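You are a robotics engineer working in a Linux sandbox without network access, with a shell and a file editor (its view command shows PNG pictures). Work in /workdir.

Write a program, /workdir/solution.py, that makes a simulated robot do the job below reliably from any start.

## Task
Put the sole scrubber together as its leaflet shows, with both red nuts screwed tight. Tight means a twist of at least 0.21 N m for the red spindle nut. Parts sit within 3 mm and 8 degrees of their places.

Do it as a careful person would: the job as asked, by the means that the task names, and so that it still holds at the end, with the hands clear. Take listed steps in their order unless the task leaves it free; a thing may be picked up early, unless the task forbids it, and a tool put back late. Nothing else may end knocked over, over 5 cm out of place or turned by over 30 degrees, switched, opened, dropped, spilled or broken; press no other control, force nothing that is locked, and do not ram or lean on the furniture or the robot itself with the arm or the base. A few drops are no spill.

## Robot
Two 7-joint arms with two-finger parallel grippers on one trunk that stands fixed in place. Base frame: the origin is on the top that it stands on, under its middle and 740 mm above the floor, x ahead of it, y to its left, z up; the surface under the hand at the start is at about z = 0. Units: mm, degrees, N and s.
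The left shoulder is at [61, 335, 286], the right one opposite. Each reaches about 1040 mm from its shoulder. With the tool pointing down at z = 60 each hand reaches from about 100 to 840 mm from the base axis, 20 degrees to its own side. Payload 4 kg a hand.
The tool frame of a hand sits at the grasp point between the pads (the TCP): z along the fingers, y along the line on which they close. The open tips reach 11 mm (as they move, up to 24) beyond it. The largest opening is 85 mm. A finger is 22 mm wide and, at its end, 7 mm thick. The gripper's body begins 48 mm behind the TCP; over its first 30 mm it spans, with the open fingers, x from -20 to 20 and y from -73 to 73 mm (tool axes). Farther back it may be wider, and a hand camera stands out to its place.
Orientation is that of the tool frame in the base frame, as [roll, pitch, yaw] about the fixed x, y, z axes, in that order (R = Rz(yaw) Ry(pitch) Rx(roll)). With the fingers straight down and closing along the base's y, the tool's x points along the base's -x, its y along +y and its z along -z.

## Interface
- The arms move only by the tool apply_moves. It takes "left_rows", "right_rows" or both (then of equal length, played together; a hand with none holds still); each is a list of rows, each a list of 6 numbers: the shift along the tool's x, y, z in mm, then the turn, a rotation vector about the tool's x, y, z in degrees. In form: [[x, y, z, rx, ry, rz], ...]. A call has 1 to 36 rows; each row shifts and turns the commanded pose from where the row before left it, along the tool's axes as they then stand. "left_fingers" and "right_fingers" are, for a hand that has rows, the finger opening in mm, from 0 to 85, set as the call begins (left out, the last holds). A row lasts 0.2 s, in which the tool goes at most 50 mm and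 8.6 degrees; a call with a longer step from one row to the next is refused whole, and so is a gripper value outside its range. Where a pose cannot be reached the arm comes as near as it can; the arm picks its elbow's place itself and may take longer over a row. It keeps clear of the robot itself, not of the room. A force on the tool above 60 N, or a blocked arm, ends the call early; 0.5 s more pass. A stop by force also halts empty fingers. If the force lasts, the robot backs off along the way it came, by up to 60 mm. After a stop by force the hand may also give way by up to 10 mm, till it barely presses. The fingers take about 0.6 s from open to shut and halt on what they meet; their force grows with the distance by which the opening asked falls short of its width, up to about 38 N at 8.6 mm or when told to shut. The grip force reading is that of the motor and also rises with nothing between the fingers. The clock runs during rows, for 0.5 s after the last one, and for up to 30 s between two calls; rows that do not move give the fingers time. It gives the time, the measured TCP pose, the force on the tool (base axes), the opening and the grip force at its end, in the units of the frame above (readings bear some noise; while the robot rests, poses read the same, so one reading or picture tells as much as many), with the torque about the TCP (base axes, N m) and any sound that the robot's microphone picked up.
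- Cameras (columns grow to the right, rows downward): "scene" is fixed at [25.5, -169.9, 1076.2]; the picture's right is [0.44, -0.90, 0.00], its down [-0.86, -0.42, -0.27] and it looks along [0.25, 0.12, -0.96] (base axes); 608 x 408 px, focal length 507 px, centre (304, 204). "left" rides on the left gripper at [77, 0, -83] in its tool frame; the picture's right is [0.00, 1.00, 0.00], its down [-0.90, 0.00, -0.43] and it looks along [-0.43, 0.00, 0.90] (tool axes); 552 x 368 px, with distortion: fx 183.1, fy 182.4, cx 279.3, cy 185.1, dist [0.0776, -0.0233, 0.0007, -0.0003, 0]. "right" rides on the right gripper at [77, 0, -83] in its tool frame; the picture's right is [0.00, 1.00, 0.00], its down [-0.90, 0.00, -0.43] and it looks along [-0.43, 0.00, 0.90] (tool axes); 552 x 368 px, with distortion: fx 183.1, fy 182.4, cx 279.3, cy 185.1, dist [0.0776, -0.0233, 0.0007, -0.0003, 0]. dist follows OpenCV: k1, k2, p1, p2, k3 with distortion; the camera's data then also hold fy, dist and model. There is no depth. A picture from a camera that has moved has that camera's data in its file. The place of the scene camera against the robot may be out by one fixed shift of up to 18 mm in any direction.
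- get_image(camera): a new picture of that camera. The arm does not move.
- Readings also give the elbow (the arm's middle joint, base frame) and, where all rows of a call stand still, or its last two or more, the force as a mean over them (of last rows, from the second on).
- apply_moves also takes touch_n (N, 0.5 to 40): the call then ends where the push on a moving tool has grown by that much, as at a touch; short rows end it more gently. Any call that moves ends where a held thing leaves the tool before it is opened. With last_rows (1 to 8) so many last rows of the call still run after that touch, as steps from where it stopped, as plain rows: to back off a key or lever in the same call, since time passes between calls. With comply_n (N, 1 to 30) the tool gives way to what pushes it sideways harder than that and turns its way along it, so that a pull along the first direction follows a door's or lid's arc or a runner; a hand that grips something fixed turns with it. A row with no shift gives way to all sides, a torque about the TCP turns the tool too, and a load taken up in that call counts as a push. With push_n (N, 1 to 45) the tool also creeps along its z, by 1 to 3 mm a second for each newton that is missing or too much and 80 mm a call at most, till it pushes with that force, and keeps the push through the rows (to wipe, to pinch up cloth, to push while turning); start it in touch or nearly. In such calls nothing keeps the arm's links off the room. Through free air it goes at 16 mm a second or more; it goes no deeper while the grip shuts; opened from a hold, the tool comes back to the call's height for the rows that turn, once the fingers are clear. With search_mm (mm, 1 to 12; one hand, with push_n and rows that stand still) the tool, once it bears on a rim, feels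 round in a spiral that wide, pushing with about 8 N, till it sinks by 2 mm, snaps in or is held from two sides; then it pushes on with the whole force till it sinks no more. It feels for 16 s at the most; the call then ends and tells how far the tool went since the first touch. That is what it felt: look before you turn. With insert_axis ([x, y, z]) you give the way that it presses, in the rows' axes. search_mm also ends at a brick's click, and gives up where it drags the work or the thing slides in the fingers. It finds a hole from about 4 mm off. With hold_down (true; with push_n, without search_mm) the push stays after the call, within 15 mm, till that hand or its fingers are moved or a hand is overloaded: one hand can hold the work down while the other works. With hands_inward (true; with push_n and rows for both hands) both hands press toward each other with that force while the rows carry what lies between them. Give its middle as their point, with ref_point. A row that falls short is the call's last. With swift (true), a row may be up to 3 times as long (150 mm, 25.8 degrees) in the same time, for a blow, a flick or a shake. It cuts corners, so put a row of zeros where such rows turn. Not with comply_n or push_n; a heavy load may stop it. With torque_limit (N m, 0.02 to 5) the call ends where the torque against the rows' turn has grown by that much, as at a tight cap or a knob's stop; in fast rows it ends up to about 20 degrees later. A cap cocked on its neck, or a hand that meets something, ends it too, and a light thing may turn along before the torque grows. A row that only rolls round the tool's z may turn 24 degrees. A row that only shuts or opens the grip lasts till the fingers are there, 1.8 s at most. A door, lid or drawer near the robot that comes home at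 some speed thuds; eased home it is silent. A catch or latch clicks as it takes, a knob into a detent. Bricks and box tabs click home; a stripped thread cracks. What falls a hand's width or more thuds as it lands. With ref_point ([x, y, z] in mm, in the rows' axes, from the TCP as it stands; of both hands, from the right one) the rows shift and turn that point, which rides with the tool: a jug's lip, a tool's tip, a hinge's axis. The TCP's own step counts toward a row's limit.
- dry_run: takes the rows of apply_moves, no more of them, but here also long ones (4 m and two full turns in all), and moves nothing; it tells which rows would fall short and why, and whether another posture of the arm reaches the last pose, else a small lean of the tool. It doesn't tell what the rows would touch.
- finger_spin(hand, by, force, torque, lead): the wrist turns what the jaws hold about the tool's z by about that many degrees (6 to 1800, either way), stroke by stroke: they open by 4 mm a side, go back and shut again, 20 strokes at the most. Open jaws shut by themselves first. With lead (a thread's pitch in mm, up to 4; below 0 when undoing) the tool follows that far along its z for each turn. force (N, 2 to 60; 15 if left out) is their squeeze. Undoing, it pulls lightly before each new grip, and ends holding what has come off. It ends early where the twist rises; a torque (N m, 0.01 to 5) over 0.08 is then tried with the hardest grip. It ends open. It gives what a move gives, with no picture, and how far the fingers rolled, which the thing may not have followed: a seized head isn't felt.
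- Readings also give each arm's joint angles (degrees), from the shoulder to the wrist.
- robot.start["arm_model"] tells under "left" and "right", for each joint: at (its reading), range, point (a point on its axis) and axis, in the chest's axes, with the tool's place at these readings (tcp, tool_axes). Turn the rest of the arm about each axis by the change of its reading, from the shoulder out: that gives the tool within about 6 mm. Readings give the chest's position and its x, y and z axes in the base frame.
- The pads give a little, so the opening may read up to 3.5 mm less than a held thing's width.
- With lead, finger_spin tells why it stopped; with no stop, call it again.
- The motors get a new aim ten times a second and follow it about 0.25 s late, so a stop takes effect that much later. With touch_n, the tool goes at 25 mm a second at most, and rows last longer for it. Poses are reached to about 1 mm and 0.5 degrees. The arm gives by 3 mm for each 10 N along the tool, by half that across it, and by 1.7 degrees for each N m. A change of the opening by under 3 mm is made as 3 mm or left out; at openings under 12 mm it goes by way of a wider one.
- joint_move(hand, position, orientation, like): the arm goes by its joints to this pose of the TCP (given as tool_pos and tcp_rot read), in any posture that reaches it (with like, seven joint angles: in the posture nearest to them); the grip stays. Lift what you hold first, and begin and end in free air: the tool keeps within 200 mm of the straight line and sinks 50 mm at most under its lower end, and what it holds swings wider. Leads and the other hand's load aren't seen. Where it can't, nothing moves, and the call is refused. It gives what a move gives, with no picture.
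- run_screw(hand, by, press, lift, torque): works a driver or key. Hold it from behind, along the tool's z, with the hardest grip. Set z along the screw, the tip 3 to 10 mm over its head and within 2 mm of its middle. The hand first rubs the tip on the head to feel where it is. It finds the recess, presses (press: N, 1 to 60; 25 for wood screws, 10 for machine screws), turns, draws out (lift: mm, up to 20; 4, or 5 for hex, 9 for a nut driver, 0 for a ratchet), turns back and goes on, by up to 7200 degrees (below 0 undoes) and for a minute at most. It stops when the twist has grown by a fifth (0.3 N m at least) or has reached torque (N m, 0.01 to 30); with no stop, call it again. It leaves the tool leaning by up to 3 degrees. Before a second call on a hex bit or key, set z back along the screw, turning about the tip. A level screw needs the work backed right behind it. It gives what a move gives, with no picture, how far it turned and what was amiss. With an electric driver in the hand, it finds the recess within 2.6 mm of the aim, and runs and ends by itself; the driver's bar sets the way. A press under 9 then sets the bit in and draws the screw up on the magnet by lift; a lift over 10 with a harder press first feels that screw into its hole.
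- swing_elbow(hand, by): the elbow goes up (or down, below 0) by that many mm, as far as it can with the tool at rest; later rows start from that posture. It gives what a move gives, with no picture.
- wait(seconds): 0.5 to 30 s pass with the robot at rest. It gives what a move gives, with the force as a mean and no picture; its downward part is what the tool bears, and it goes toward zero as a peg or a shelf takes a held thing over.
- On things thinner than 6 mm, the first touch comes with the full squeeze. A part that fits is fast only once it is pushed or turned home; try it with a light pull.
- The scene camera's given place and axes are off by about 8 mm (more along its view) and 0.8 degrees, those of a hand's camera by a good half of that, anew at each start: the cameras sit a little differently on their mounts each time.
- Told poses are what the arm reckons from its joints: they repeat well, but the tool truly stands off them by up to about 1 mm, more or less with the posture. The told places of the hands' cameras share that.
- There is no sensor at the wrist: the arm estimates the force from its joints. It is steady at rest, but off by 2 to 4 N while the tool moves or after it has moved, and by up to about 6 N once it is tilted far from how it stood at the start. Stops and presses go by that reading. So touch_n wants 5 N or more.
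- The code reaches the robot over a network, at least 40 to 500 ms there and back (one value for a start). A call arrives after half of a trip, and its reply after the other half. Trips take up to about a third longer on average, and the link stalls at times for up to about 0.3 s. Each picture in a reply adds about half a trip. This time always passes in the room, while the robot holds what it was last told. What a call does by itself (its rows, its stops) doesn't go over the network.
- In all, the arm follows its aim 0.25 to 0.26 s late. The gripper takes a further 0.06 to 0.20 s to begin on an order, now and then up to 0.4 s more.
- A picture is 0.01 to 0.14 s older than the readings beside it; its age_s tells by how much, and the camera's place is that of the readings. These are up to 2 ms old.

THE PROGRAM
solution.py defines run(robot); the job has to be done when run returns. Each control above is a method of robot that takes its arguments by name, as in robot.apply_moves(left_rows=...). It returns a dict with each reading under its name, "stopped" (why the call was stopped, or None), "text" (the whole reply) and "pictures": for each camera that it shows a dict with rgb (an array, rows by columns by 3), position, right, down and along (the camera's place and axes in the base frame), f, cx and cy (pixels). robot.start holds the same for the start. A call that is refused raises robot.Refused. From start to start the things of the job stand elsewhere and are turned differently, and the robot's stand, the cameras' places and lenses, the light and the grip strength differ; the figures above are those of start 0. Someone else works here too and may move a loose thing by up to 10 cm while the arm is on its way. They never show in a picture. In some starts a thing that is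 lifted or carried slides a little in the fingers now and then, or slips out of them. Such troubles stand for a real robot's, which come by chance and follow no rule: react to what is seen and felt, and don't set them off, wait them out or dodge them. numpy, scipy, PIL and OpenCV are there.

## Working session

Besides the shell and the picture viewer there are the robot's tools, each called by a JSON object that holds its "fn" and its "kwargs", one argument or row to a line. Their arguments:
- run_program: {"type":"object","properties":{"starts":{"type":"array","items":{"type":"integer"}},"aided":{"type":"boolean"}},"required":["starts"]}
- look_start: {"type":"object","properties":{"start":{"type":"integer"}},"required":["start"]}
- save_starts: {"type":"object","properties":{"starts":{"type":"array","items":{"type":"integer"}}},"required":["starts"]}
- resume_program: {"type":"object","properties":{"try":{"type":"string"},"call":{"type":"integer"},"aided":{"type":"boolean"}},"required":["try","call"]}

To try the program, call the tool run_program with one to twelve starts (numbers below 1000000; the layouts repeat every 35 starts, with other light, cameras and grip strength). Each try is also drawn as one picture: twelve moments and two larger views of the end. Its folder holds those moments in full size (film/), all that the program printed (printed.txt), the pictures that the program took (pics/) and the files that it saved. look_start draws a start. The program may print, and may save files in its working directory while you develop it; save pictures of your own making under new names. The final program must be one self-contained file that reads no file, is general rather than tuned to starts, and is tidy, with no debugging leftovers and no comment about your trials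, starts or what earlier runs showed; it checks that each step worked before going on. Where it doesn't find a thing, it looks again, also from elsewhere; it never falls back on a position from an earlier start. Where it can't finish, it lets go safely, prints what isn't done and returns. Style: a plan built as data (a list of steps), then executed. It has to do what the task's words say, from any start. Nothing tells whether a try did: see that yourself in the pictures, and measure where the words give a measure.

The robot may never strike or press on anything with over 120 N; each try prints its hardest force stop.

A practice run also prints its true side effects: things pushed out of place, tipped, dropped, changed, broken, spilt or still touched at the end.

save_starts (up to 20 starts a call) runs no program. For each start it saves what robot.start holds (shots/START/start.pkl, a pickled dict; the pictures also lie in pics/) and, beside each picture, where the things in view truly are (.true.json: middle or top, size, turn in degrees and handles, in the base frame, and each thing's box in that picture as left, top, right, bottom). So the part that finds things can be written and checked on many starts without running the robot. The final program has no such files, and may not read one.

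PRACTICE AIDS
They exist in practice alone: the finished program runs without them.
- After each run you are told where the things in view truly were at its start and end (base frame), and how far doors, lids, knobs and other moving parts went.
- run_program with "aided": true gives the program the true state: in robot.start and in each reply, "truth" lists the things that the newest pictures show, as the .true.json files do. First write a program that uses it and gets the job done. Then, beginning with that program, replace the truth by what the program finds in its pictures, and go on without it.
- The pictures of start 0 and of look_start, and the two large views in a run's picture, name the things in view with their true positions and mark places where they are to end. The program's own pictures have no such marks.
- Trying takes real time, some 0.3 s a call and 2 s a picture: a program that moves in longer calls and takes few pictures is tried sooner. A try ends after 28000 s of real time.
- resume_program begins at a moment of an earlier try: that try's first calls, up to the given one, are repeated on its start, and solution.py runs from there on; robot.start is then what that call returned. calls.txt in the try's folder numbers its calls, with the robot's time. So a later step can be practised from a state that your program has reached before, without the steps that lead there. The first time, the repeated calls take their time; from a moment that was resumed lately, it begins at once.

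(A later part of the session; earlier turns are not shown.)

```bash
cd /workdir; cat src/g_plan.py src/e_map.py
```

```text
# ---------------------------------------------------------------- choosing grasps and ways

PARK = np.array([0.0, -10, 0, 40, 0, 50, 90])
LEANS = range(-40, 61, 10)
APPROACH = (150, 110, 70, 35, 0)  # heights over a grasp or a place; the first is where the arm swings in
HOVER_Z = 180.0  # of a part's foot over the housing
LOWEST_ON_SPINDLE = 75.0  # any lower and the spindle's pin would meet the palm
SPARE, RELEASE = 16.0, 11.0  # how much wider than a part the fingers come down on it, and leave it


def tip_reach(opening):
    """How far the fingertips stand beyond the TCP."""
    return np.interp(opening, [10, 30, 40, 50, 55, 65, 75, 85], [24.5, 23.7, 22.6, 21.1, 20.1, 17.8, 14.8, 11.0])


@cache
def hand_balls(opening):
    """Balls that cover the hand: rows of x, y, z in the tool's axes and radius."""
    tip, half = tip_reach(opening), opening / 2
    knuckle = [np.interp(opening, [0, 50, 85], values) for values in ([55, 61, 62], [-64, -76, -87])]
    finger = np.array([(x, half + 3.5, tip - 3.5, 3.5) for x in (-7.5, 0, 7.5)]
                      + [(x, half + out, tip - back, out) for x in (-5, 5) for out, back in ((6, 19), (8, 36))]
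                      + [(x, y, z, 11) for x in (-6, 6) for y, z in np.linspace((half + 15, tip - 50), knuckle, 4)]
                      + [(0, 0.6 * half + 8, -52, 20), (0, 30, -88, 24), (56, 11, -146, 18), (56, 32, -146, 18)])
    body = ([(0, 0, -68, 21), (-41, 0, -95, 19), (-41, 0, -110, 19), (82, 0, -99, 21), (55, 0, -116, 11)]
            + [(0, 0, -z, 42 if z < 220 else 47) for z in range(120, 320, 30)])
    return np.r_[finger, finger * [1, -1, 1, 1], body]


def load_balls(load):
    """Balls that cover the hand together with the edges of its load."""
    hull = load.hold.inverse()(load.part.kind.hull)
    points = hull[::2] if load.part.kind.round else np.array([(a + b) / 2 for a, b in product(hull, hull)])
    return np.r_[hand_balls(load.width), np.c_[points, np.ones(len(points))]]


def clearance(arm, postures, balls, solids):
    """For each posture, the least gap between the solids or the bench and the arm with these balls on its tool."""
    points = []
    for joints in postures:
        elbow, wrist, tool = arm.links(joints)
        points.append(np.r_[tool(balls[:, :3]), np.linspace(wrist, elbow, 7), np.linspace(elbow, arm.shoulder, 9)[:5]])
    points, radii = np.array(points), np.r_[balls[:, 3], np.full(12, 50.0)]
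    over_bench = np.where(radii > 10, points[..., 2], np.inf)  # the fingers may come near it
    return (np.min([over_bench] + [solid.distance(points) for solid in solids], 0) - radii).min(1)


def room(arm, tools, balls, solids):
    """The clearance along a row of tool poses; far below zero if the arm can't follow them smoothly."""
    postures = arm.follow(tools)
    return clearance(arm, postures, balls, solids).min() if postures else -999.0


def awkwardness(arm, tool):
    """Grows where the wrist is nearly straight, turned over or near the end of its spin."""
    joints = arm.posture(tool)
    if joints is None:
        return 999.0
    roll, tip, spin = np.abs(joints[4:])
    return max(30 - tip, 0) / 5 + max(roll - 60, 0) / 25 + (spin / 150) ** 4


def lowering(kind, seat, hold):
    """Tool poses on the way from over the housing down to where a part is let go."""
    lowest = max(seat.p[2], LOWEST_ON_SPINDLE * kind.round)
    return [seat.shifted(UP * (z - seat.p[2])) * hold for z in np.linspace(HOVER_Z, lowest, 4)]


def descent(tool):
    return [tool.shifted(UP * above) for above in APPROACH]


def best_of(options, cost, merit, cap):
    """The option whose capped merit less its cost is highest, and that score."""
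    best, top = None, -100.0
    for price, option in sorted(((cost(option), option) for option in options), key=lambda pair: pair[0]):
        if cap - price <= top:
            break
        score = min(merit(option), cap) - price
        if score > top:
            best, top = option, score
    return best, top


def way_out(arm, tool, balls, solids, straight):
    """A trail from free air down to a tool pose: its last stretch is upright, the rest slants off what is near."""
    def trail(shift):
        return [tool.shifted(by) for by in (shift, shift * [1, 1, 0] + UP * (straight + 25), UP * straight)]

    def merit(shift):
        top, knee, low = trail(shift)
        postures = arm.follow([Pose(p, tool.R) for p in [*np.linspace(tool.p, low.p, 2), *np.linspace(low.p, knee.p, 4)[1:],
                                                         *np.linspace(knee.p, top.p, 5)[1:]]])
        if not postures:
            return -999.0
        gaps = clearance(arm, postures, balls, solids)
        return min(gaps[4:].min(), 18) + 0.3 * min(gaps[-1], 40) + 3 * min(gaps.min() - min(gaps[0], 6), 0)

    shifts = [shift for top in (APPROACH[0], 210) for shift in [UP * top, *circle(25, top, 8)[0], *circle(50, top, 8)[0]]]
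    best = best_of(shifts, lambda shift: 0.05 * np.hypot(*shift[:2]) + 0.02 * shift[2], merit, 30)[0]
    return trail(shifts[0] if best is None else best)


@dataclass(eq=False)
class Part:
    name: str
    pose: Pose = None  # None while it isn't known where the part is
    mounted: bool = False
    tries: list = field(default_factory=list)  # the grasps that were tried on it
    lost_at: np.ndarray = None  # where it went missing, till it has been looked for

    def lose(self, place):
        self.pose, self.mounted, self.lost_at = None, False, place

    @property
    def kind(self):
        return KINDS[self.name]

    @property
    def stance(self):
        """The one of its own axes that points up the most."""
        up = self.pose.R[2]
        return np.sign(up) * (np.abs(up) == np.abs(up).max())

    @property
    def ready(self):
        """Whether it stands upright on the bench."""
        return self.pose.upright and self.pose.p[2] < 2

    @property
    def width(self):
        """Across its height where it lies on its side, else across its y."""
        return self.kind.height if self.stance[1] else self.kind.width

    @property
    def pinch_line(self):
        """The direction in which the pads have to close on it; None where any will do."""
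        return None if self.kind.round and self.stance[2] else self.pose.R[:, 2 if self.stance[1] else 1]

    def grasp_yaws(self):
        line = self.pinch_line
        return range(0, 360, 10) if line is None else np.degrees(np.arctan2(line[1], line[0])) + [-90, 90]

    def rests(self):
        """Its orientations on the bench after it is set down, at most a quarter turn about the pads nearer to upright."""
        if self.stance[1] or self.stance[2] < 0:
            return [turn("y", 90), turn("y", -90)]
        return [np.eye(3)]


@dataclass
class Grasp:
    hand: Hand
    part: Part
    yaw: float
    lean: float

    def tool(self):
        """The tool's pose with the pads on the part."""
        part, kind, pose = self.part, self.part.kind, self.part.pose
        across, line = turn("z", self.yaw)[:, 1], part.pinch_line
        closing = across if line is None else line * np.sign(line @ across)
        ahead = unit(np.cross(closing, UP))
        axes = np.c_[ahead, closing, np.cross(ahead, closing)] @ pointing_down(0, self.lean)
        tip = tip_reach(part.width)
        pinch = axes @ [-4 * np.clip(self.lean / 20, -1, 1), 0, tip - 6]
        drop = -tip * axes[2, 2] + 11 * abs(axes[2, 0]) + (part.width / 2 + 5) * abs(axes[2, 1])
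        middle = pose([0, 0, kind.height / 2 if part.stance[1] else max(kind.height / 2, kind.floor + 2)])
        floor = pose(kind.hull)[:, 2].min() + (kind.floor if part.ready else 1.5)
        tips = floor if part.ready else max(floor, middle[2] - 13)
        return Pose(np.array([middle[0] - pinch[0], middle[1] - pinch[1], tips + drop]), axes)

    def load(self):
        return Load(self.part, self.part.pose.inverse() * self.tool(), self.part.width)

    def cost(self):
        """Prefer an upright hand, a short reach, the arm that is at work already, and no repeat of a failure."""
        repeats = sum(3 + 7 * (other.hand is self.hand) * np.exp(-abs(wrap(other.yaw - self.yaw)) / 40
                                                                 - abs(other.lean - self.lean) / 20)
                      for other in self.part.tries)
        offset, tool = self.part.pose.p - self.hand.arm.shoulder, self.tool()
        return (0.15 * abs(self.lean) + 0.15 * max(-self.lean, 0) + 0.006 * np.hypot(*offset[:2])
                + repeats + 1.0 * self.hand.parked + awkwardness(self.hand.arm, tool))


class Bench:
    """What is known of the bench: the housing as each arm reckons it, the parts, and all else as solids."""

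    def __init__(self, hands):
        self.hands, self.housing, self.others = hands, {}, []
        self.parts = [Part(name) for action, name, _ in PLAN if action == "mount"]

    def loose(self, name=None):
        return [part for part in self.parts if part.pose and not part.mounted and name in (None, part.name)]

    def solids(self, hand, without=None, axis=None):
        """All that this hand has to keep off, but for one part or what stands on one upright axis."""
        housing = self.housing[hand.name]
        things = [part_solid(part.kind, part.pose) for part in self.parts if part.pose and part is not without]
        things += [Solid.column(housing([0, side * SPINDLE_Y, 0]), 7, PIN_Z) for side in (-1, 1)]
        things = [solid for solid in things if axis is None or np.hypot(*(solid.middle - axis)[:2]) > 6]
        bases = [Solid.column(other.arm.shoulder, *((50, 345) if other is hand else (62, 760))) for other in self.hands]
        trunk = [Solid.column(np.zeros(2), 62, 135), Solid.column(np.zeros(2), 36, 1100)]
        return things + bases + trunk + [Solid.box(housing, HOUSING_HALF, FRAME_Z)] + self.others

    def stack(self, side):
        """The parts on one spindle, from the bottom up."""
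        axis = self.housing[HANDS[0]]([0, side * SPINDLE_Y, 0])
        return sorted((part for part in self.parts if part.mounted and np.hypot(*(part.pose.p - axis)[:2]) < 6),
                      key=lambda part: part.pose.p[2])

    def seat(self, hand, name, side):
        """Where the next part of this name goes."""
        housing = self.housing[hand.name]
        if not KINDS[name].round:
            return housing * Pose.flat(0, side * SLOT_Y, DECK_Z)
        top = COLLAR_Z + sum(part.kind.height for part in self.stack(side))
        return housing * Pose.flat(0, side * SPINDLE_Y, THREAD_Z if name == "nut" else top)

    def seating(self, hand, load, side):
        """The best of the turns in which a load fits its seat, and its score."""
        kind, seat = load.part.kind, self.seat(hand, load.part.name, side)
        balls, solids = hand_balls(kind.width + RELEASE), self.solids(hand, load.part, seat.p)
        return best_of([seat * Pose.flat(0, 0, 0, yaw) for yaw in np.arange(0, 360, kind.period or 30)],
                       lambda pose: awkwardness(hand.arm, pose * load.hold),
                       lambda pose: room(hand.arm, lowering(kind, pose, load.hold), balls, solids), 6)

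    def laying(self, hand, load):
        """The best pose in which to set a load down on a free patch of the bench, and its score."""
        part, balls, solids = load.part, hand_balls(min(load.width + RELEASE, 85)), self.solids(hand, load.part)
        spots = level_grid(np.arange(160, 560, 40), np.arange(-440, 441, 40), 0.0).reshape(-1, 3)
        spare = np.min([solid.distance(spots) for solid in solids], 0) - np.hypot(*part.kind.half)
        worth = np.minimum(spare, 60) - 0.03 * np.linalg.norm(spots - part.pose.p, axis=1)
        options = []
        for index, rest, yaw in product(np.argsort(-worth)[:8], part.rests(), range(0, 360, 30)):
            hull = part.kind.hull @ (turn("z", yaw) @ rest).T
            pose = Pose(spots[index] - [*hull.mean(0)[:2], hull[:, 2].min()], turn("z", yaw) @ rest)
            if spare[index] > 10 and (pose * load.hold).R[2, 2] < -0.3:
                options.append((pose, 0.05 * (worth.max() - worth[index])))
        best, score = best_of(options, lambda option: option[1] + awkwardness(hand.arm, option[0] * load.hold),
                              lambda option: room(hand.arm, descent(option[0] * load.hold), balls, solids) - 8, 6)
        return best and best[0], score

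    def choose_grasp(self, parts, side):
        """The one of these parts, the arm and the grasp with the most room at both ends."""
        options = [Grasp(hand, part, yaw, lean) for part, hand, lean in product(parts, self.hands, LEANS)
                   for yaw in part.grasp_yaws()]
        solids = {(hand, part): self.solids(hand, part) for part, hand in product(parts, self.hands)}

        def merit(grasp):
            hand, part = grasp.hand, grasp.part
            gap = room(hand.arm, descent(grasp.tool()), hand_balls(part.width + SPARE), solids[hand, part])
            if gap < -15:
                return -999.0
            then = self.seating(hand, grasp.load(), side) if part.ready else self.laying(hand, grasp.load())
            return min(gap, 14) + 2 * min(gap - 4, 0) + min(then[1] - 5, 0)

        return best_of(options, Grasp.cost, merit, 14)[0]

    def route(self, hand, goal):
        """Postures by which the arm swings to a goal posture with room to spare."""
        if not self.others:  # the survey keeps high above the bench
            return [goal]
        arm, start = hand.arm, hand.joints
        balls = load_balls(hand.load) if hand.load else hand_balls(round(hand.width))
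        solids = self.solids(hand, hand.load and hand.load.part)

        def beside(joints):
            shifts = [UP * 70, UP * 160, *circle(110, 90, 8)[0]]
            return [via for via in (arm.posture(arm.links(joints)[2].shifted(by)) for by in shifts) if via is not None]

        def merit(way):
            legs = [np.linspace(a, b, 2 + int(np.abs(b - a).max() / 4)) for a, b in zip([start] + way, way)]
            return clearance(arm, np.concatenate(legs), balls, solids).min()

        ends = min(*clearance(arm, [start, goal], balls, solids), 30)
        ways = [[goal]] + [[via, goal] for joints in (start, goal, (start + goal) / 2) for via in beside(joints)]
        ways += [[first, second, goal] for first, second in product(beside(start), beside(goal))]
        way = best_of(ways, lambda option: 3 * len(option), merit, ends - 2)[0]
        if not way or merit(way) < min(ends - 4, 14):
            raise Setback("there is no free way for the arm")
        return way


# ---------------------------------------------------------------- what stands in the way

class Solid:
    """An upright convex prism with a level or sloping top."""

    def __init__(self, corners, top, slope=(0.0, 0.0), shrink=0.0):
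        self.corners = cv2.convexHull(np.asarray(corners, np.float32)[:, :2].copy())[:, 0].astype(float)
        self.normals = unit(np.roll(self.corners, -1, 0) - self.corners)[:, ::-1] * [1, -1]
        self.offsets = (self.normals * self.corners).sum(1) - shrink
        self.top, self.slope = top, np.array(slope)
        self.middle = np.append(self.corners.mean(0), 0.0)

    @staticmethod
    def box(pose, half, top):
        return Solid(pose([[x * half[0], y * half[1], 0] for x, y in product((-1, 1), (-1, 1))]), top)

    @staticmethod
    def column(middle, radius, top):
        return Solid(circle(radius, 0, 16)[0][:, :2] + middle[:2], top)

    def distance(self, points):
        side = (points[..., :2] @ self.normals.T - self.offsets).max(-1)
        above = (points[..., 2] - self.top - points[..., :2] @ self.slope) / np.hypot(1, np.linalg.norm(self.slope))
        return np.hypot(np.maximum(side, 0), np.maximum(above, 0)) + np.minimum(np.maximum(side, above), 0)


def part_solid(kind, pose):
    hull = pose(kind.hull)
    return Solid(hull, hull[:, 2].max())


def sweep_heights(views, xs, ys):
    """Points at which the views agree on the pattern that they see, from a sweep of level planes."""
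    shades = [cv2.GaussianBlur(np.log(view.channel("light") + 0.15), (0, 0), 0.7) for view in views]
    levels, agreement = np.arange(0, 280, LEVEL_STEP), []
    for z in levels:
        grid = level_grid(xs, ys, z).astype(np.float32)
        total, squares, count = np.zeros((3, len(xs), len(ys)), np.float32)
        for view, shade in zip(views, shades):
            if view.camera.p[2] > z + 50:
                pattern, seen = view.sample(shade, grid)
                seen = cv2.GaussianBlur(seen.astype(np.float32), (0, 0), 1.5) > 0.999
                pattern -= cv2.GaussianBlur(pattern, (0, 0), 1.5)
                pattern *= seen / np.sqrt(cv2.GaussianBlur(pattern * pattern, (0, 0), 1.8) + 1e-3)
                total, squares, count = total + pattern, squares + pattern * pattern, count + seen
        agreement.append(cv2.GaussianBlur(total * total - squares, (0, 0), 1.8) / np.maximum(count * (count - 1), 12))
    return level_grid(xs, ys, levels[np.argmax(agreement, 0)])[np.max(agreement, 0) > 0.25]


def clusters(points, least):
    """Groups of at least so many points that hang together."""
    cells = np.round((points - points.min(0)) / [2 * CELL, 2 * CELL, LEVEL_STEP]).astype(int)
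    filled = np.zeros(cells.max(0) + 1, bool)
    filled[tuple(cells.T)] = True
    labels = ndimage.label(ndimage.maximum_filter(filled, (7, 7, 4)))[0][tuple(cells.T)]
    return [points[labels == label] for label in np.flatnonzero(np.bincount(labels) >= least)]


def enclose(points):
    """A solid round the points; a leaning board is taken to go on above what was seen of it."""
    level = np.c_[points[:, :2], np.ones(len(points))]
    triples = np.random.default_rng(0).integers(len(points), size=(300, 3))
    planes = (np.linalg.pinv(level[triples]) @ points[triples, 2:])[..., 0]
    fits = np.abs(planes @ level.T - points[:, 2]) < 10
    board = fits[fits.sum(1).argmax()]
    *slope, top = np.linalg.lstsq(level[board], points[board, 2], rcond=None)[0]
    steepness = np.linalg.norm(slope)
    if steepness < 1 or board.mean() < 0.4 or points[board, 2].min() > 40:
        return Solid(points, np.percentile(points[:, 2], 90) + 8, shrink=2.0)
    seen = points[board, :2]
    foot, ridge = (seen + np.outer(z - top - seen @ slope, slope) / steepness ** 2 for z in (0.0, BOARD_Z))
    return Solid(np.r_[foot, ridge], top + 5, slope, shrink=3.0)


def wall_behind(outward, offset):
    """The solid that fills all beyond a line."""
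    along = np.array([-outward[1], outward[0]])
    return Solid([2000 * a * along + (offset + 2000 * b) * outward for a, b in product((-1, 1), (0, 1))], 3000.0)


def find_walls(marks, inside):
    """Walls that rise from long straight marks on the bench, beyond all the points inside."""
    walls = []
    while True:
        best = (150, None, None)
        for outward in circle(1, 0, 720)[1][:, :2]:
            beyond = np.sort(marks @ outward)
            beyond = beyond[beyond > (inside @ outward).max()]
            counts = np.searchsorted(beyond, beyond + 14) - np.arange(len(beyond))
            if len(beyond) and counts.max() > best[0]:
                best = (counts.max(), outward, beyond[counts.argmax()] + 7)
        _, outward, offset = best
        if outward is None:
            return walls
        walls.append(wall_behind(outward, offset))
        marks = marks[marks @ outward < offset - 25]


def map_bench(views, known):
    """Solids for all that the views show besides the known solids: furniture, leaflets and walls."""
    def clear_of(solids, points):
        return points[np.min([solid.distance(points) for solid in solids], 0) > 22]

    points = clear_of(known, sweep_heights(views, np.arange(60, 840, 2 * CELL), np.arange(-680, 680, 2 * CELL)))
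    solids = [enclose(group) for group in clusters(points[points[:, 2] > 15], 120)]
    solids = [solid for solid in solids if solid.distance(np.array([k.middle for k in known])).min() > 0]
    inside = np.concatenate([solid.corners for solid in known])
    unseen = wall_behind(np.array([1.0, 0.0]), max(inside[:, 0].max() + 80, 700))
    return solids + [unseen] + find_walls(clear_of(solids + [unseen], points[points[:, 2] < 9])[:, :2], inside)
```

```bash
cd /workdir; cat src/c_parts.py; cat dev/hooks.py dev/rec.py mk.sh
```

```text
# ---------------------------------------------------------------- finding the parts

SHIFT, RISE, TURN = [0, 1], [2], [5]  # what a fit may change, of bench_steps
SEEN = 0.62  # how well the views have to bear out a part


def ramp(values, low, high):
    return np.clip((values - low) / (high - low), 0, 1)


def band(image, inner, outer):
    """Mean of a bench map over a ring round each cell."""
    reach = int(outer / CELL)
    radius = np.hypot(*np.mgrid[-reach:reach + 1, -reach:reach + 1]) * CELL
    kernel = ((radius >= inner) & (radius <= outer)).astype(np.float32)
    return cv2.filter2D(image, -1, kernel / kernel.sum())


def evidence(view, xs, ys, base):
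    """For each kind a map of how much the view speaks for such a part standing there, and a map of what it sees."""
    colours = view.colours()
    flange, seen = view.sample(colours, level_grid(xs, ys, base + KINDS["flange"].height))
    light = tint(flange, "light")
    face = band(light, 10.5, 17) + 1e-3
    blemish = np.sqrt(np.abs(band(light * light, 10.5, 17) / face ** 2 - 1))
    blemish += band(np.abs(tint(flange, "blue")) + np.abs(tint(flange, "green")), 0, 17)
    maps = {"flange": ramp(1 - band(light, 0, 4.5) / face - 2 * blemish, 0.1, 0.35) * ramp(face, 0.4, 0.6)}

    red = ramp(tint(flange, "red"), 0.2, 0.35)
    maps["nut"] = ramp(band(red, 5, 12) - 1.5 * band(red, 20, 28), 0.45, 0.7)

    ring = view.sample(colours, level_grid(xs, ys, base + RING.height))[0]
    light, orange = tint(ring, "light"), ramp(tint(ring, "orange"), 0.15, 0.3)
    hub = ramp(band(orange, 9.5, 13) - band(orange, 18, 25), 0.5, 0.7)
    hub *= ramp(1 - band(light, 0, 4.5) / (band(light, 9.5, 13) + 0.05), 0.2, 0.4)
    blue, bright = ramp(band(tint(ring, "blue"), 18, 25), 0.25, 0.4), ramp(band(light, 18, 25), 0.35, 0.55)
    maps["blue ring"] = hub * blue
    maps["white ring"] = hub * (1 - blue) * bright
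    maps["black ring"] = hub * (1 - blue) * (1 - bright)

    yellow = ramp(tint(colours, "yellow"), 0.25, 0.38)
    smooth = cv2.blur(colours, (3, 3))
    brown = ramp(tint(smooth, "orange"), 0.12, 0.25) * (1 - yellow)
    bristles = brown * ramp(tint(smooth, "light"), 0.45, 0.3)
    for name, layers in (("guard", ((yellow, 5), (yellow, 30), (yellow, 52))), ("brush", ((brown, 8), (bristles, 26)))):
        maps[name] = np.min([view.sample(image, level_grid(xs, ys, base + z))[0] for image, z in layers], 0)
    return maps, band(seen.astype(np.float32), 0, 14) > 0.9


def spot_parts(views, xs, ys, base=0.0):
    """All that looks like a part standing at this height in the area, best first: (name, rough pose)."""
    votes, count = dict.fromkeys(KINDS, 0), 0
    for view in views:
        maps, seen = evidence(view, xs, ys, base)
        count = count + seen
        for name, kind in KINDS.items():
            votes[name] = votes[name] + seen * (cv2.dilate(maps[name], np.ones((3, 3))) if kind.round else maps[name])
    found = []
    for name, kind in KINDS.items():
        share = (votes[name] / np.maximum(count, min(len(views), 4))).astype(np.float32)
        best, yaws = ((cv2.GaussianBlur(share, (0, 0), 1.0), np.zeros_like(share)) if kind.round else
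                      match_oblong(share, CELL, kind.half[0], kind.width / 2 + 1))
        while best.max() > 0.25:
            row, column = np.unravel_index(best.argmax(), best.shape)
            found.append((best.max(), name, Pose.flat(xs[row], ys[column], base, yaws[row, column])))
            best[np.hypot(xs[:, None] - xs[row], ys - ys[column]) < 1.4 * kind.half[0]] = 0
    return [(name, pose) for _, name, pose in sorted(found, key=lambda entry: -entry[0])]


def outline(name):
    """A part's level edges: points and outward normals, their heights on the side toward the camera and
    on the far side (None where there is no edge to go by), the tint that shows them and its outward change."""
    kind = KINDS[name]
    top, hole = kind.height, rectangle(HOLE_HALF, HOLE_HALF, 0, 2.2, 2)
    if name == "flange":
        return [(hole, top, top, "light", 1)]
    if name == "nut":
        return [(circle(3.7, 0, 12), top, top, "warm", 1), (circle(14.6, 0), 5.0, top, "red", -1)]
    if name == "guard":
        return [(rectangle(45, 9, 0, 3, 3), 0.7, 14.3, "yellow", -1), (rectangle(45, 2.5, 0, 2, 6), None, top - 1, "yellow", -1)]
    if name == "brush":
        points, normals = rectangle(42.5, 22.5, 0, 7, 4)
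        sides = normals[:, 1] != 0
        return [(rectangle(45, 25, 0, 7, 3), 1.5, None, "warm", -1), ((points[sides], normals[sides]), None, top - 2, "orange", -1)]
    return [(hole, top, top, "warm", 1), (circle(HUB_R, 0), top, top, "warm", -1)]


def part_edges(view, name, pose, reach):
    """The part's edges in a view: model points, pixels found, search directions, and which are distinct."""
    eye, pieces = pose.inverse()(view.camera.p), []
    for (points, normals), near, far, channel, sign in outline(name):
        heights = np.where(((eye - points) * normals).sum(1) > 0, np.float64(near), np.float64(far))
        keep = np.isfinite(heights)
        points, normals = (points + np.outer(heights, UP))[keep], normals[keep]
        if keep.any():
            found, across, steep = find_edges(view, view.channel(channel), pose(points), normals @ pose.R.T, reach, sign)
            pieces.append((points, found, across, steep > 0.05))
    return [np.concatenate(column) for column in zip(*pieces)]


def fit_part(views, name, pose, freedoms, reaches=(4.0, 2.0, 1.5)):
    """Fit a part's pose to its edges; the freedoms are the steps, in its own axes, that it may take.

    Returns the pose and the share of its edges that are where that pose puts them.
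    """
    for reach in reaches:
        sights = [part_edges(view, name, pose, reach) for view in views]

        def misfit(amounts):
            moved = pose.nudged(amounts @ freedoms)
            return np.concatenate([np.where(distinct, ((view.project(moved(points)) - found) * across).sum(1), 9)
                                   for view, (points, found, across, distinct) in zip(views, sights)] + [0.02 * amounts])

        fit = least_squares(misfit, np.zeros(len(freedoms)), loss="soft_l1", f_scale=0.3, max_nfev=20)
        pose = pose.nudged(fit.x @ freedoms)
    return pose, np.mean(np.abs(fit.fun[:-len(freedoms)]) < 1.0)


def fit_by_hole(views, name, pose, freedoms):
    """Like fit_part for a part with a square hole, whose turn comes from the fourfold pattern of light round it."""
    spokes = circle(1, 0, 48)[1]
    rim = np.multiply.outer([1.05, 1.17, 1.3], spokes) * HOLE_HALF + UP * KINDS[name].height

    def squared(pose):
        light = sum(view.sample(view.channel("light"), pose(rim))[0].sum(0) for view in views)
        return pose * Pose.flat(0, 0, 0, np.angle(light @ (spokes[:, 0] + 1j * spokes[:, 1]) ** 4, deg=True) / 4)

    for reaches in ((4.0, 2.0), (1.5,)):
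        pose = squared(pose)
        pose, support = fit_part(views, name, pose, bench_steps(pose)[freedoms], reaches)
    return squared(pose), support


def bench_steps(pose):
    """Shifts along and turns about the bench's x, y and z, as steps in the pose's own axes."""
    return np.kron(np.eye(2), pose.R)


class Silhouettes:
    """The patches of a part's colour in some views, to which its shape can be fitted however it lies."""
    FAN = circle(1, 0, 24)[1][:, :2].T

    def __init__(self, views, name):
        self.views, self.name, self.kind = views, name, KINDS[name]
        self.masks, self.patches = [self.colouring(view.colours()) for view in views], []
        for mask in self.masks:
            fine = (cv2.resize(mask, None, fx=3, fy=3) > 0).astype(np.uint8)
            contours = cv2.findContours(fine, cv2.RETR_EXTERNAL, cv2.CHAIN_APPROX_SIMPLE)[0]
            self.patches.append([(cv2.convexHull(contour).astype(np.float32) - 1) / 3
                                 for contour in contours if cv2.contourArea(contour) > 100])

    def colouring(self, colours):
        """Positive where the picture has the part's colour; of a ring, only the hub counts."""
        if self.name == "brush":
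            smooth = cv2.GaussianBlur(colours, (0, 0), 0.8)
            return np.minimum(tint(smooth, "orange") - 0.13, 0.38 - cv2.dilate(tint(smooth, "yellow"), np.ones((3, 3))))
        quality, least = {"guard": ("yellow", 0.28), "nut": ("red", 0.2)}.get(self.name, ("orange", 0.2))
        return tint(colours, quality) - least

    def shape(self, view, pose):
        """Points that span the part's colour as this view sees it."""
        if self.kind is RING:
            return pose(circle(HUB_R, RING.height * (pose.inverse()(view.camera.p)[2] > RING.height / 2), 24)[0])
        rounding = 0.0 if self.kind.round else 1.5
        return pose(self.kind.hull - rounding * np.sign(self.kind.hull - self.kind.middle))

    def compare(self, view, patches, pose):
        """How far the patches at this pose reach in each direction, which of these the view shows, and their overlap."""
        points = self.shape(view, pose)
        pixels = view.project(points)
        expected, area = cv2.convexHull(pixels.astype(np.float32)), cv2.contourArea
        shown = view.shows(points)[(pixels @ self.FAN).argmax(0)]
        own = [patch for patch in patches if cv2.intersectConvexConvex(expected, patch)[0] > 0.4 * min(area(patch), area(expected))]
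        if not own:
            return np.zeros(len(shown)), shown & False, 0.0
        found = cv2.convexHull(np.concatenate(own))
        common = cv2.intersectConvexConvex(expected, found)[0]
        return (found[:, 0] @ self.FAN).max(0), shown, common / (area(expected) + area(found) - common)

    def fit(self, pose, freedoms):
        """The pose that fits best near this one, and how well it overlaps the patches."""
        for loss in ("soft_l1", "cauchy"):
            sights = [self.compare(view, patches, pose) for view, patches in zip(self.views, self.patches)]
            steps = bench_steps(pose)[freedoms]

            def misfit(amounts):
                moved = pose.nudged(amounts @ steps)
                return np.concatenate([(reach - (view.project(self.shape(view, moved)) @ self.FAN).max(0))[shown]
                                       for view, (reach, shown, _) in zip(self.views, sights)] + [0.01 * amounts])

            pose = pose.nudged(least_squares(misfit, np.zeros(len(steps)), loss=loss, f_scale=0.7, max_nfev=20).x @ steps)
        return pose, np.median([self.compare(view, patches, pose)[2] for view, patches in zip(self.views, self.patches)])

    def wood_match(self, pose):
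        """How much lighter a brush in this pose looks where its wood is than where its bristles are."""
        face = rectangle(25, 10, 0, 0, 10)[0]
        pieces = [rectangle(45, 25, 6, 8, 10), rectangle(42, 22, 24, 8, 10), (face, 0 * face - UP), (face + UP * 30, 0 * face + UP)]
        points, normals = map(np.concatenate, zip(*pieces))
        total = 0
        for view in self.views:
            facing = np.maximum((unit(pose.inverse()(view.camera.p) - points) * normals).sum(1) - 0.3, 0)
            total += (view.sample(view.channel("light"), pose(points)[None])[0][0] - 0.3) @ (facing * np.sign(12 - points[:, 2]))
        return total

    def spot(self, xs, ys, solids):
        """Places off the solids at which the views agree on the part's colour, best first."""
        grid = np.array([level_grid(xs, ys, z) for z in np.arange(5, 130, 10)])
        votes = count = 0
        for view, mask in zip(self.views, self.masks):
            colour, seen = view.sample(mask, np.concatenate(grid))
            votes, count = votes + (seen & (colour > 0)), count + seen
        share = (votes / np.maximum(count, 3)).reshape(grid.shape[:3]) ** 2
        for solid in solids:
            share[share > 0] *= solid.distance(grid[share > 0]) > 3
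        share, places = ndimage.gaussian_filter(share, (0.5, 2, 2)), []
        while share.max() > 0.05 and len(places) < 4:
            places.append(grid[np.unravel_index(share.argmax(), share.shape)])
            share[np.linalg.norm(grid - places[-1], axis=-1) < 50] = 0
        return places

    def fit_anyhow(self, place):
        """The best fit for a part with its middle near this place and any side down: on the bench, or else on something."""
        kind, fits = self.kind, []
        for side, yaw in product((("z", 0), *kind.falls), range(0, 360, 45)):
            axes = turn("z", yaw) @ turn(*side)
            raised = Pose(place - axes @ kind.middle, axes)
            pose, overlap = self.fit(raised, SHIFT + RISE + TURN)
            fits += [self.fit(pose.shifted(UP * -pose(kind.hull)[:, 2].min()), SHIFT + TURN), (pose, overlap - 0.1)]
        pose, overlap = max(fits, key=lambda fit: fit[1])
        if self.name == "brush":
            pose = max(pose, pose * Pose(2 * kind.middle, turn("x", 180)), key=self.wood_match)
        return pose, overlap


def measure(views, name, pose):
    """Pose of a part that lies about so, and how well the views bear it out (0 to 1)."""
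    kind = KINDS[name]
    if kind.period == 90 and pose.upright:
        return fit_by_hole(views, name, pose, SHIFT)
    freedoms = SHIFT if kind.round and pose.upright else SHIFT + TURN
    pose, overlap = Silhouettes(views, name).fit(pose, freedoms)
    if pose.upright:
        pose = fit_part(views, name, pose, bench_steps(pose)[freedoms], (4.0, 2.0, 1.5)[name != "brush":])[0]
    return pose, overlap


def showing(views, place):
    """The four nearest views that show a place."""
    rim = place + circle(12, 0, 6)[0]
    return sorted((view for view in views if view.shows(rim).all()), key=lambda view: np.linalg.norm(view.camera.p - place))[:4]


def sight(views, name, pose):
    """Measure a part near this pose in the nearest views that show it; None if they don't bear it out."""
    kind = KINDS[name]
    views = showing(views, pose(kind.middle))
    for chosen in [views] * (len(views) > 1) + [[view] for view in views]:
        found, support = measure(chosen, name, pose)
        if support > SEEN and np.linalg.norm(found.p - pose.p) < 0.8 * kind.half[0]:
            return found
    return None


def on_seat(views, name, seat):
    """Whether the views show a part of this name on this seat."""
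    kind = KINDS[name]
    if kind.period != 90:
        pose, support = measure(views, name, seat)
        return support > 0.5 and np.abs(seat.step_to(pose)).max() < 6
    circles = seat([circle(radius, kind.height)[0] for radius in (11.5, kind.half[0] - 4)])
    hub, rim = np.median(np.concatenate([view.sample(view.colours(), circles)[0] for view in views], 1), 1)
    if tint(hub, "orange") < 0.1:
        return name == "flange" and tint(hub, "light") > 0.5
    return name == ("blue ring" if tint(rim, "blue") > 0.35 else "white ring" if tint(rim, "light") > 0.5 else "black ring")


def lies_flush(views, name, seat):
    """Whether the views show a part of this name all the way down on this seat."""
    pose, overlap = Silhouettes(views, name).fit(seat, RISE)
    return overlap > 0.5 and pose.p[2] < seat.p[2] + 4


def spot_lost(views, name, xs, ys, solids):
    """The pose of a part of this name that lies in the area in any way, off the known solids; or None."""
    kind = KINDS[name]

    def fits():
        for base in (0.0, 12.0, 24.0, DECK_Z + 4) if kind.period == 90 else ():
            for found, rough in spot_parts(views, xs, ys, base):
                if found == name and showing(views, rough.p)[1:]:
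                    yield fit_by_hole(showing(views, rough.p), name, rough, SHIFT + RISE * (base > 0))
        for place in Silhouettes(views, name).spot(xs[::2], ys[::2], solids) if kind.falls else ():
            if showing(views, place)[1:]:
                yield Silhouettes(showing(views, place), name).fit_anyhow(place)

    return next((pose for pose, support in fits()
                 if support > SEEN and min(solid.distance(pose(kind.middle)) for solid in solids) > -3), None)




# ---- dev hooks
import pickle as _pk, os as _os, sys as _sys, json as _js, io as _io
def _kindof(n):
    for k,v in {'black brush':'black ring','blue brush':'blue ring','white brush':'white ring','flange':'flange','nut':'nut','guard':'guard','sole brush':'brush'}.items():
        if k in n: return v
def _near(name,p):
    c=[t for t in REC.truth if _kindof(t['name'])==name]
    if not c: return None
    t=min(c,key=lambda t:np.linalg.norm(np.array(t['centre'])-p)); return t['centre'],t['yaw'],t['tilt']
def _wrapm(cls,name,pre=None,post=None):
    f=getattr(cls,name); static=isinstance(cls.__dict__[name],staticmethod)
    def g(*a,**k):
        if pre: pre(*a,**k)
        try: r=f(*a,**k)
        except Setback as e:
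            if not getattr(e,'told',0): e.told=1; dbg(f'!! #{REC.n} t={REC.clock} SETBACK in {name}:',e)
            raise
        if post: post(r,*a,**k)
        return r
    setattr(cls,name,staticmethod(g) if static else g)
def _wrapf(name,post):
    f=globals()[name]
    def g(*a,**k):
        r=f(*a,**k); post(r,*a,**k); return r
    globals()[name]=g
class _Pk(_pk.Pickler):
    def persistent_id(s,o):
        if o is REC: return 'REC'
        if isinstance(o,type) and globals().get(o.__name__) is o and o.__module__==Job.__module__: return 'cls:'+o.__name__
class _Up(_pk.Unpickler):
    def persistent_load(s,i): return REC if i=='REC' else globals()[i[4:]]
def _save(job):
    _os.makedirs('jobs',exist_ok=True)
    with open(f'jobs/{REC.n}.pkl','wb') as f: _Pk(f).dump((job,REC.step))
_wrapm(Job,'attempt',lambda j,*a:setattr(REC,'step',REC.step+1))
_wrapm(Job,'mount',lambda j,n,s:dbg(f'== #{REC.n} t={REC.clock} mount',n,s))
_wrapm(Job,'tighten',lambda j,n,s:dbg(f'== #{REC.n} t={REC.clock} tighten',n,s))
_wrapm(Job,'recover',_save); _wrapm(Job,'travel')
_wrapm(Job,'search',lambda j,p:(setattr(REC,'last',p.lost_at),dbg(f'#{REC.n} search',p.name,p.lost_at)),lambda r,j,p:dbg(f'#{REC.n}  found',p.pose and (p.pose(p.kind.middle),p.pose.R[2],p.pose.R[:,0]),'truth',p.pose and _near(p.name,p.pose.p)))
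_wrapm(Job,'look_round',lambda j,p:dbg(f'#{REC.n} look_round',p))
_wrapf('on_seat',lambda r,v,n,s:r or dbg(f'!! #{REC.n} NOT ON SEAT',n,len(v)))
_wrapm(Job,'set_down',lambda j,h:dbg(f'#{REC.n} set_down'))
_wrapm(Job,'survey',None,lambda r,j:dbg('survey',{h:(P.p,round(P.yaw,2)) for h,P in j.bench.housing.items()},'missing',[p.name for p in j.bench.parts if not p.pose],'solids',len(j.bench.others)))
_wrapm(Job,'update',None,lambda r,j,v,*a:(r and len(v)<20) and dbg('update changed',[(p.name,p.pose and p.pose.p[:2].round()) for p in j.bench.parts if not p.mounted]))
_wrapm(Job,'pick',lambda j,g:dbg(f'pick {g.hand.name} {g.part.pose.p.round()} yaw {g.yaw%360:.0f} lean {g.lean} gap {room(g.hand.arm,descent(g.tool()),hand_balls(g.part.width+SPARE),j.bench.solids(g.hand,g.part)):.1f}'))
_wrapm(Job,'take',None,lambda r,g:dbg(f'  held #{REC.n}',g.part.pose.p[:2],round(g.part.pose.yaw,1),'w',g.hand.width,'in tool',g.hand.load.hold.inverse().p,'truth',_near(g.part.name,g.part.pose.p)))
_wrapf('way_out',lambda r,a,t,*x:np.hypot(*(r[0].p-t.p)[:2])>1 and dbg('  slant',r[0].p-t.p))
_wrapm(Job,'insert',lambda h,seat:(setattr(REC,'n0',REC.n),setattr(REC,'seat',seat)),
       lambda r,h,seat:dbg('  in: calls',REC.n-REC.n0,'foot %.1f'%REC.foot,'seat',seat.p,round(seat.yaw),'truth',_near(REC.name,seat.p)))
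_wrapm(Hand,'let_go',lambda h:(setattr(REC,'foot',h.foot),setattr(REC,'name',h.load.part.name)))
_wrapm(Bench,'route',None,lambda r,b,h,g:len(r)>1 and dbg('  route',len(r)))
def _ny(h): return [(t['centre'][2],t['yaw']) for t in REC.truth if 'nut' in t['name'] and np.hypot(*(h.tool.p-t['centre'])[:2])<9]
_wrapm(Hand,'stroke',None,lambda r,h,t,a:dbg('  stroke',a,r,'z',h.tool.p[2],'q3',h.joints[2],_ny(h)))
_wrapf('lies_flush',lambda r,v,n,s:dbg('  flush' if r else '!! NOT FLUSH',len(v),'%.1f %.2f'%(lambda f:(f[0].p[2],f[1]))(Silhouettes(v,n).fit(s,RISE))))
_wrapf('on_seat',lambda r,v,n,s:n=='nut' and dbg('  set on','%.1f %.2f'%(lambda f:(f[0].p[2],f[1]))(Silhouettes(v,n).fit(s.shifted(UP*-7),RISE))))


# ---- dev recorder
import pickle as _pk, time as _tm, builtins as _bi, traceback as _tb
_LOG=open('log.txt','a',buffering=1)
def dbg(*a): _bi.print(*a,file=_LOG)
np.set_printoptions(precision=2,suppress=True,linewidth=220)
class _Rec:
    def __init__(s,robot):
        s._r=robot; s.Refused=robot.Refused; s.start=robot.start; s.f=open('rec.pkl','wb'); s.n=0; s.truth=[]; s.clock=0; s.step=-1; s._dump('start',{},robot.start)
    def _dump(s,name,kw,r):
        if isinstance(r,dict):
            r=dict(r); r['pictures']={c:dict(P,rgb=cv2.imencode('.png',P['rgb'])[1]) for c,P in r.get('pictures',{}).items()}
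            for c in ('left','right','scene'): r.pop(c,None)
            if r.get('truth'): s.truth=r['truth']
            s.clock=r.get('clock',s.clock)
        _pk.dump((name,kw,r),s.f); s.f.flush()
    def __getattr__(s,name):
        def call(**kw):
            s.n+=1
            try: r=getattr(s._r,name)(**kw)
            except s.Refused as e:
                dbg(f'#{s.n} REFUSED',name,e); s._dump(name,kw,str(e)); raise
            s._dump(name,kw,r)
            extra=[l for l in r['text'].split('\n') if any(k in l for k in ('sound','leant','heard','thud','crack','microphone'))]
            if (r.get('stopped') and 'as much as was asked' not in r['stopped'] and 'torque grew' not in r['stopped']) or extra: dbg(f'#{s.n} t={s.clock} {name} STOP',r.get('stopped'),extra)
            return r
        return call
_run=run
def _resume():
    """resume.json: list of saved job files; the one whose tool poses match robot.start is used."""
    for f in _js.load(open('/workdir/dev/resume.json')):
        job,step=_Up(open('/workdir/runs/'+f,'rb')).load()
        if all(np.linalg.norm(h.tool.p-REC.start[h.name+'_tool_pos'])<1.0 for h in job.hands): return job,step
def run(robot):
    global REC, Job, PLAN
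    REC=_Rec(robot)
    try:
        if robot.start['clock']<1: return _run(REC)
        job,step=_resume(); REC.step=step-1; dbg('resumed at step',step)
        for s in ([('survey',)]+PLAN)[step:step+_js.load(open('/workdir/dev/resume_steps.json'))]:
            t=job.attempt(*s)
            if t: dbg('STOPPED',t); break
    except Exception:
        dbg(_tb.format_exc()); raise
#!/bin/sh
cd /workdir
if [ "$1" = final ]; then cat src/[a-h]_*.py > solution.py; else cat src/[a-h]_*.py dev/hooks.py dev/rec.py > solution.py; fi
python -m pyflakes solution.py 2>/dev/null; python -c "import solution"; rm -f log.txt
```

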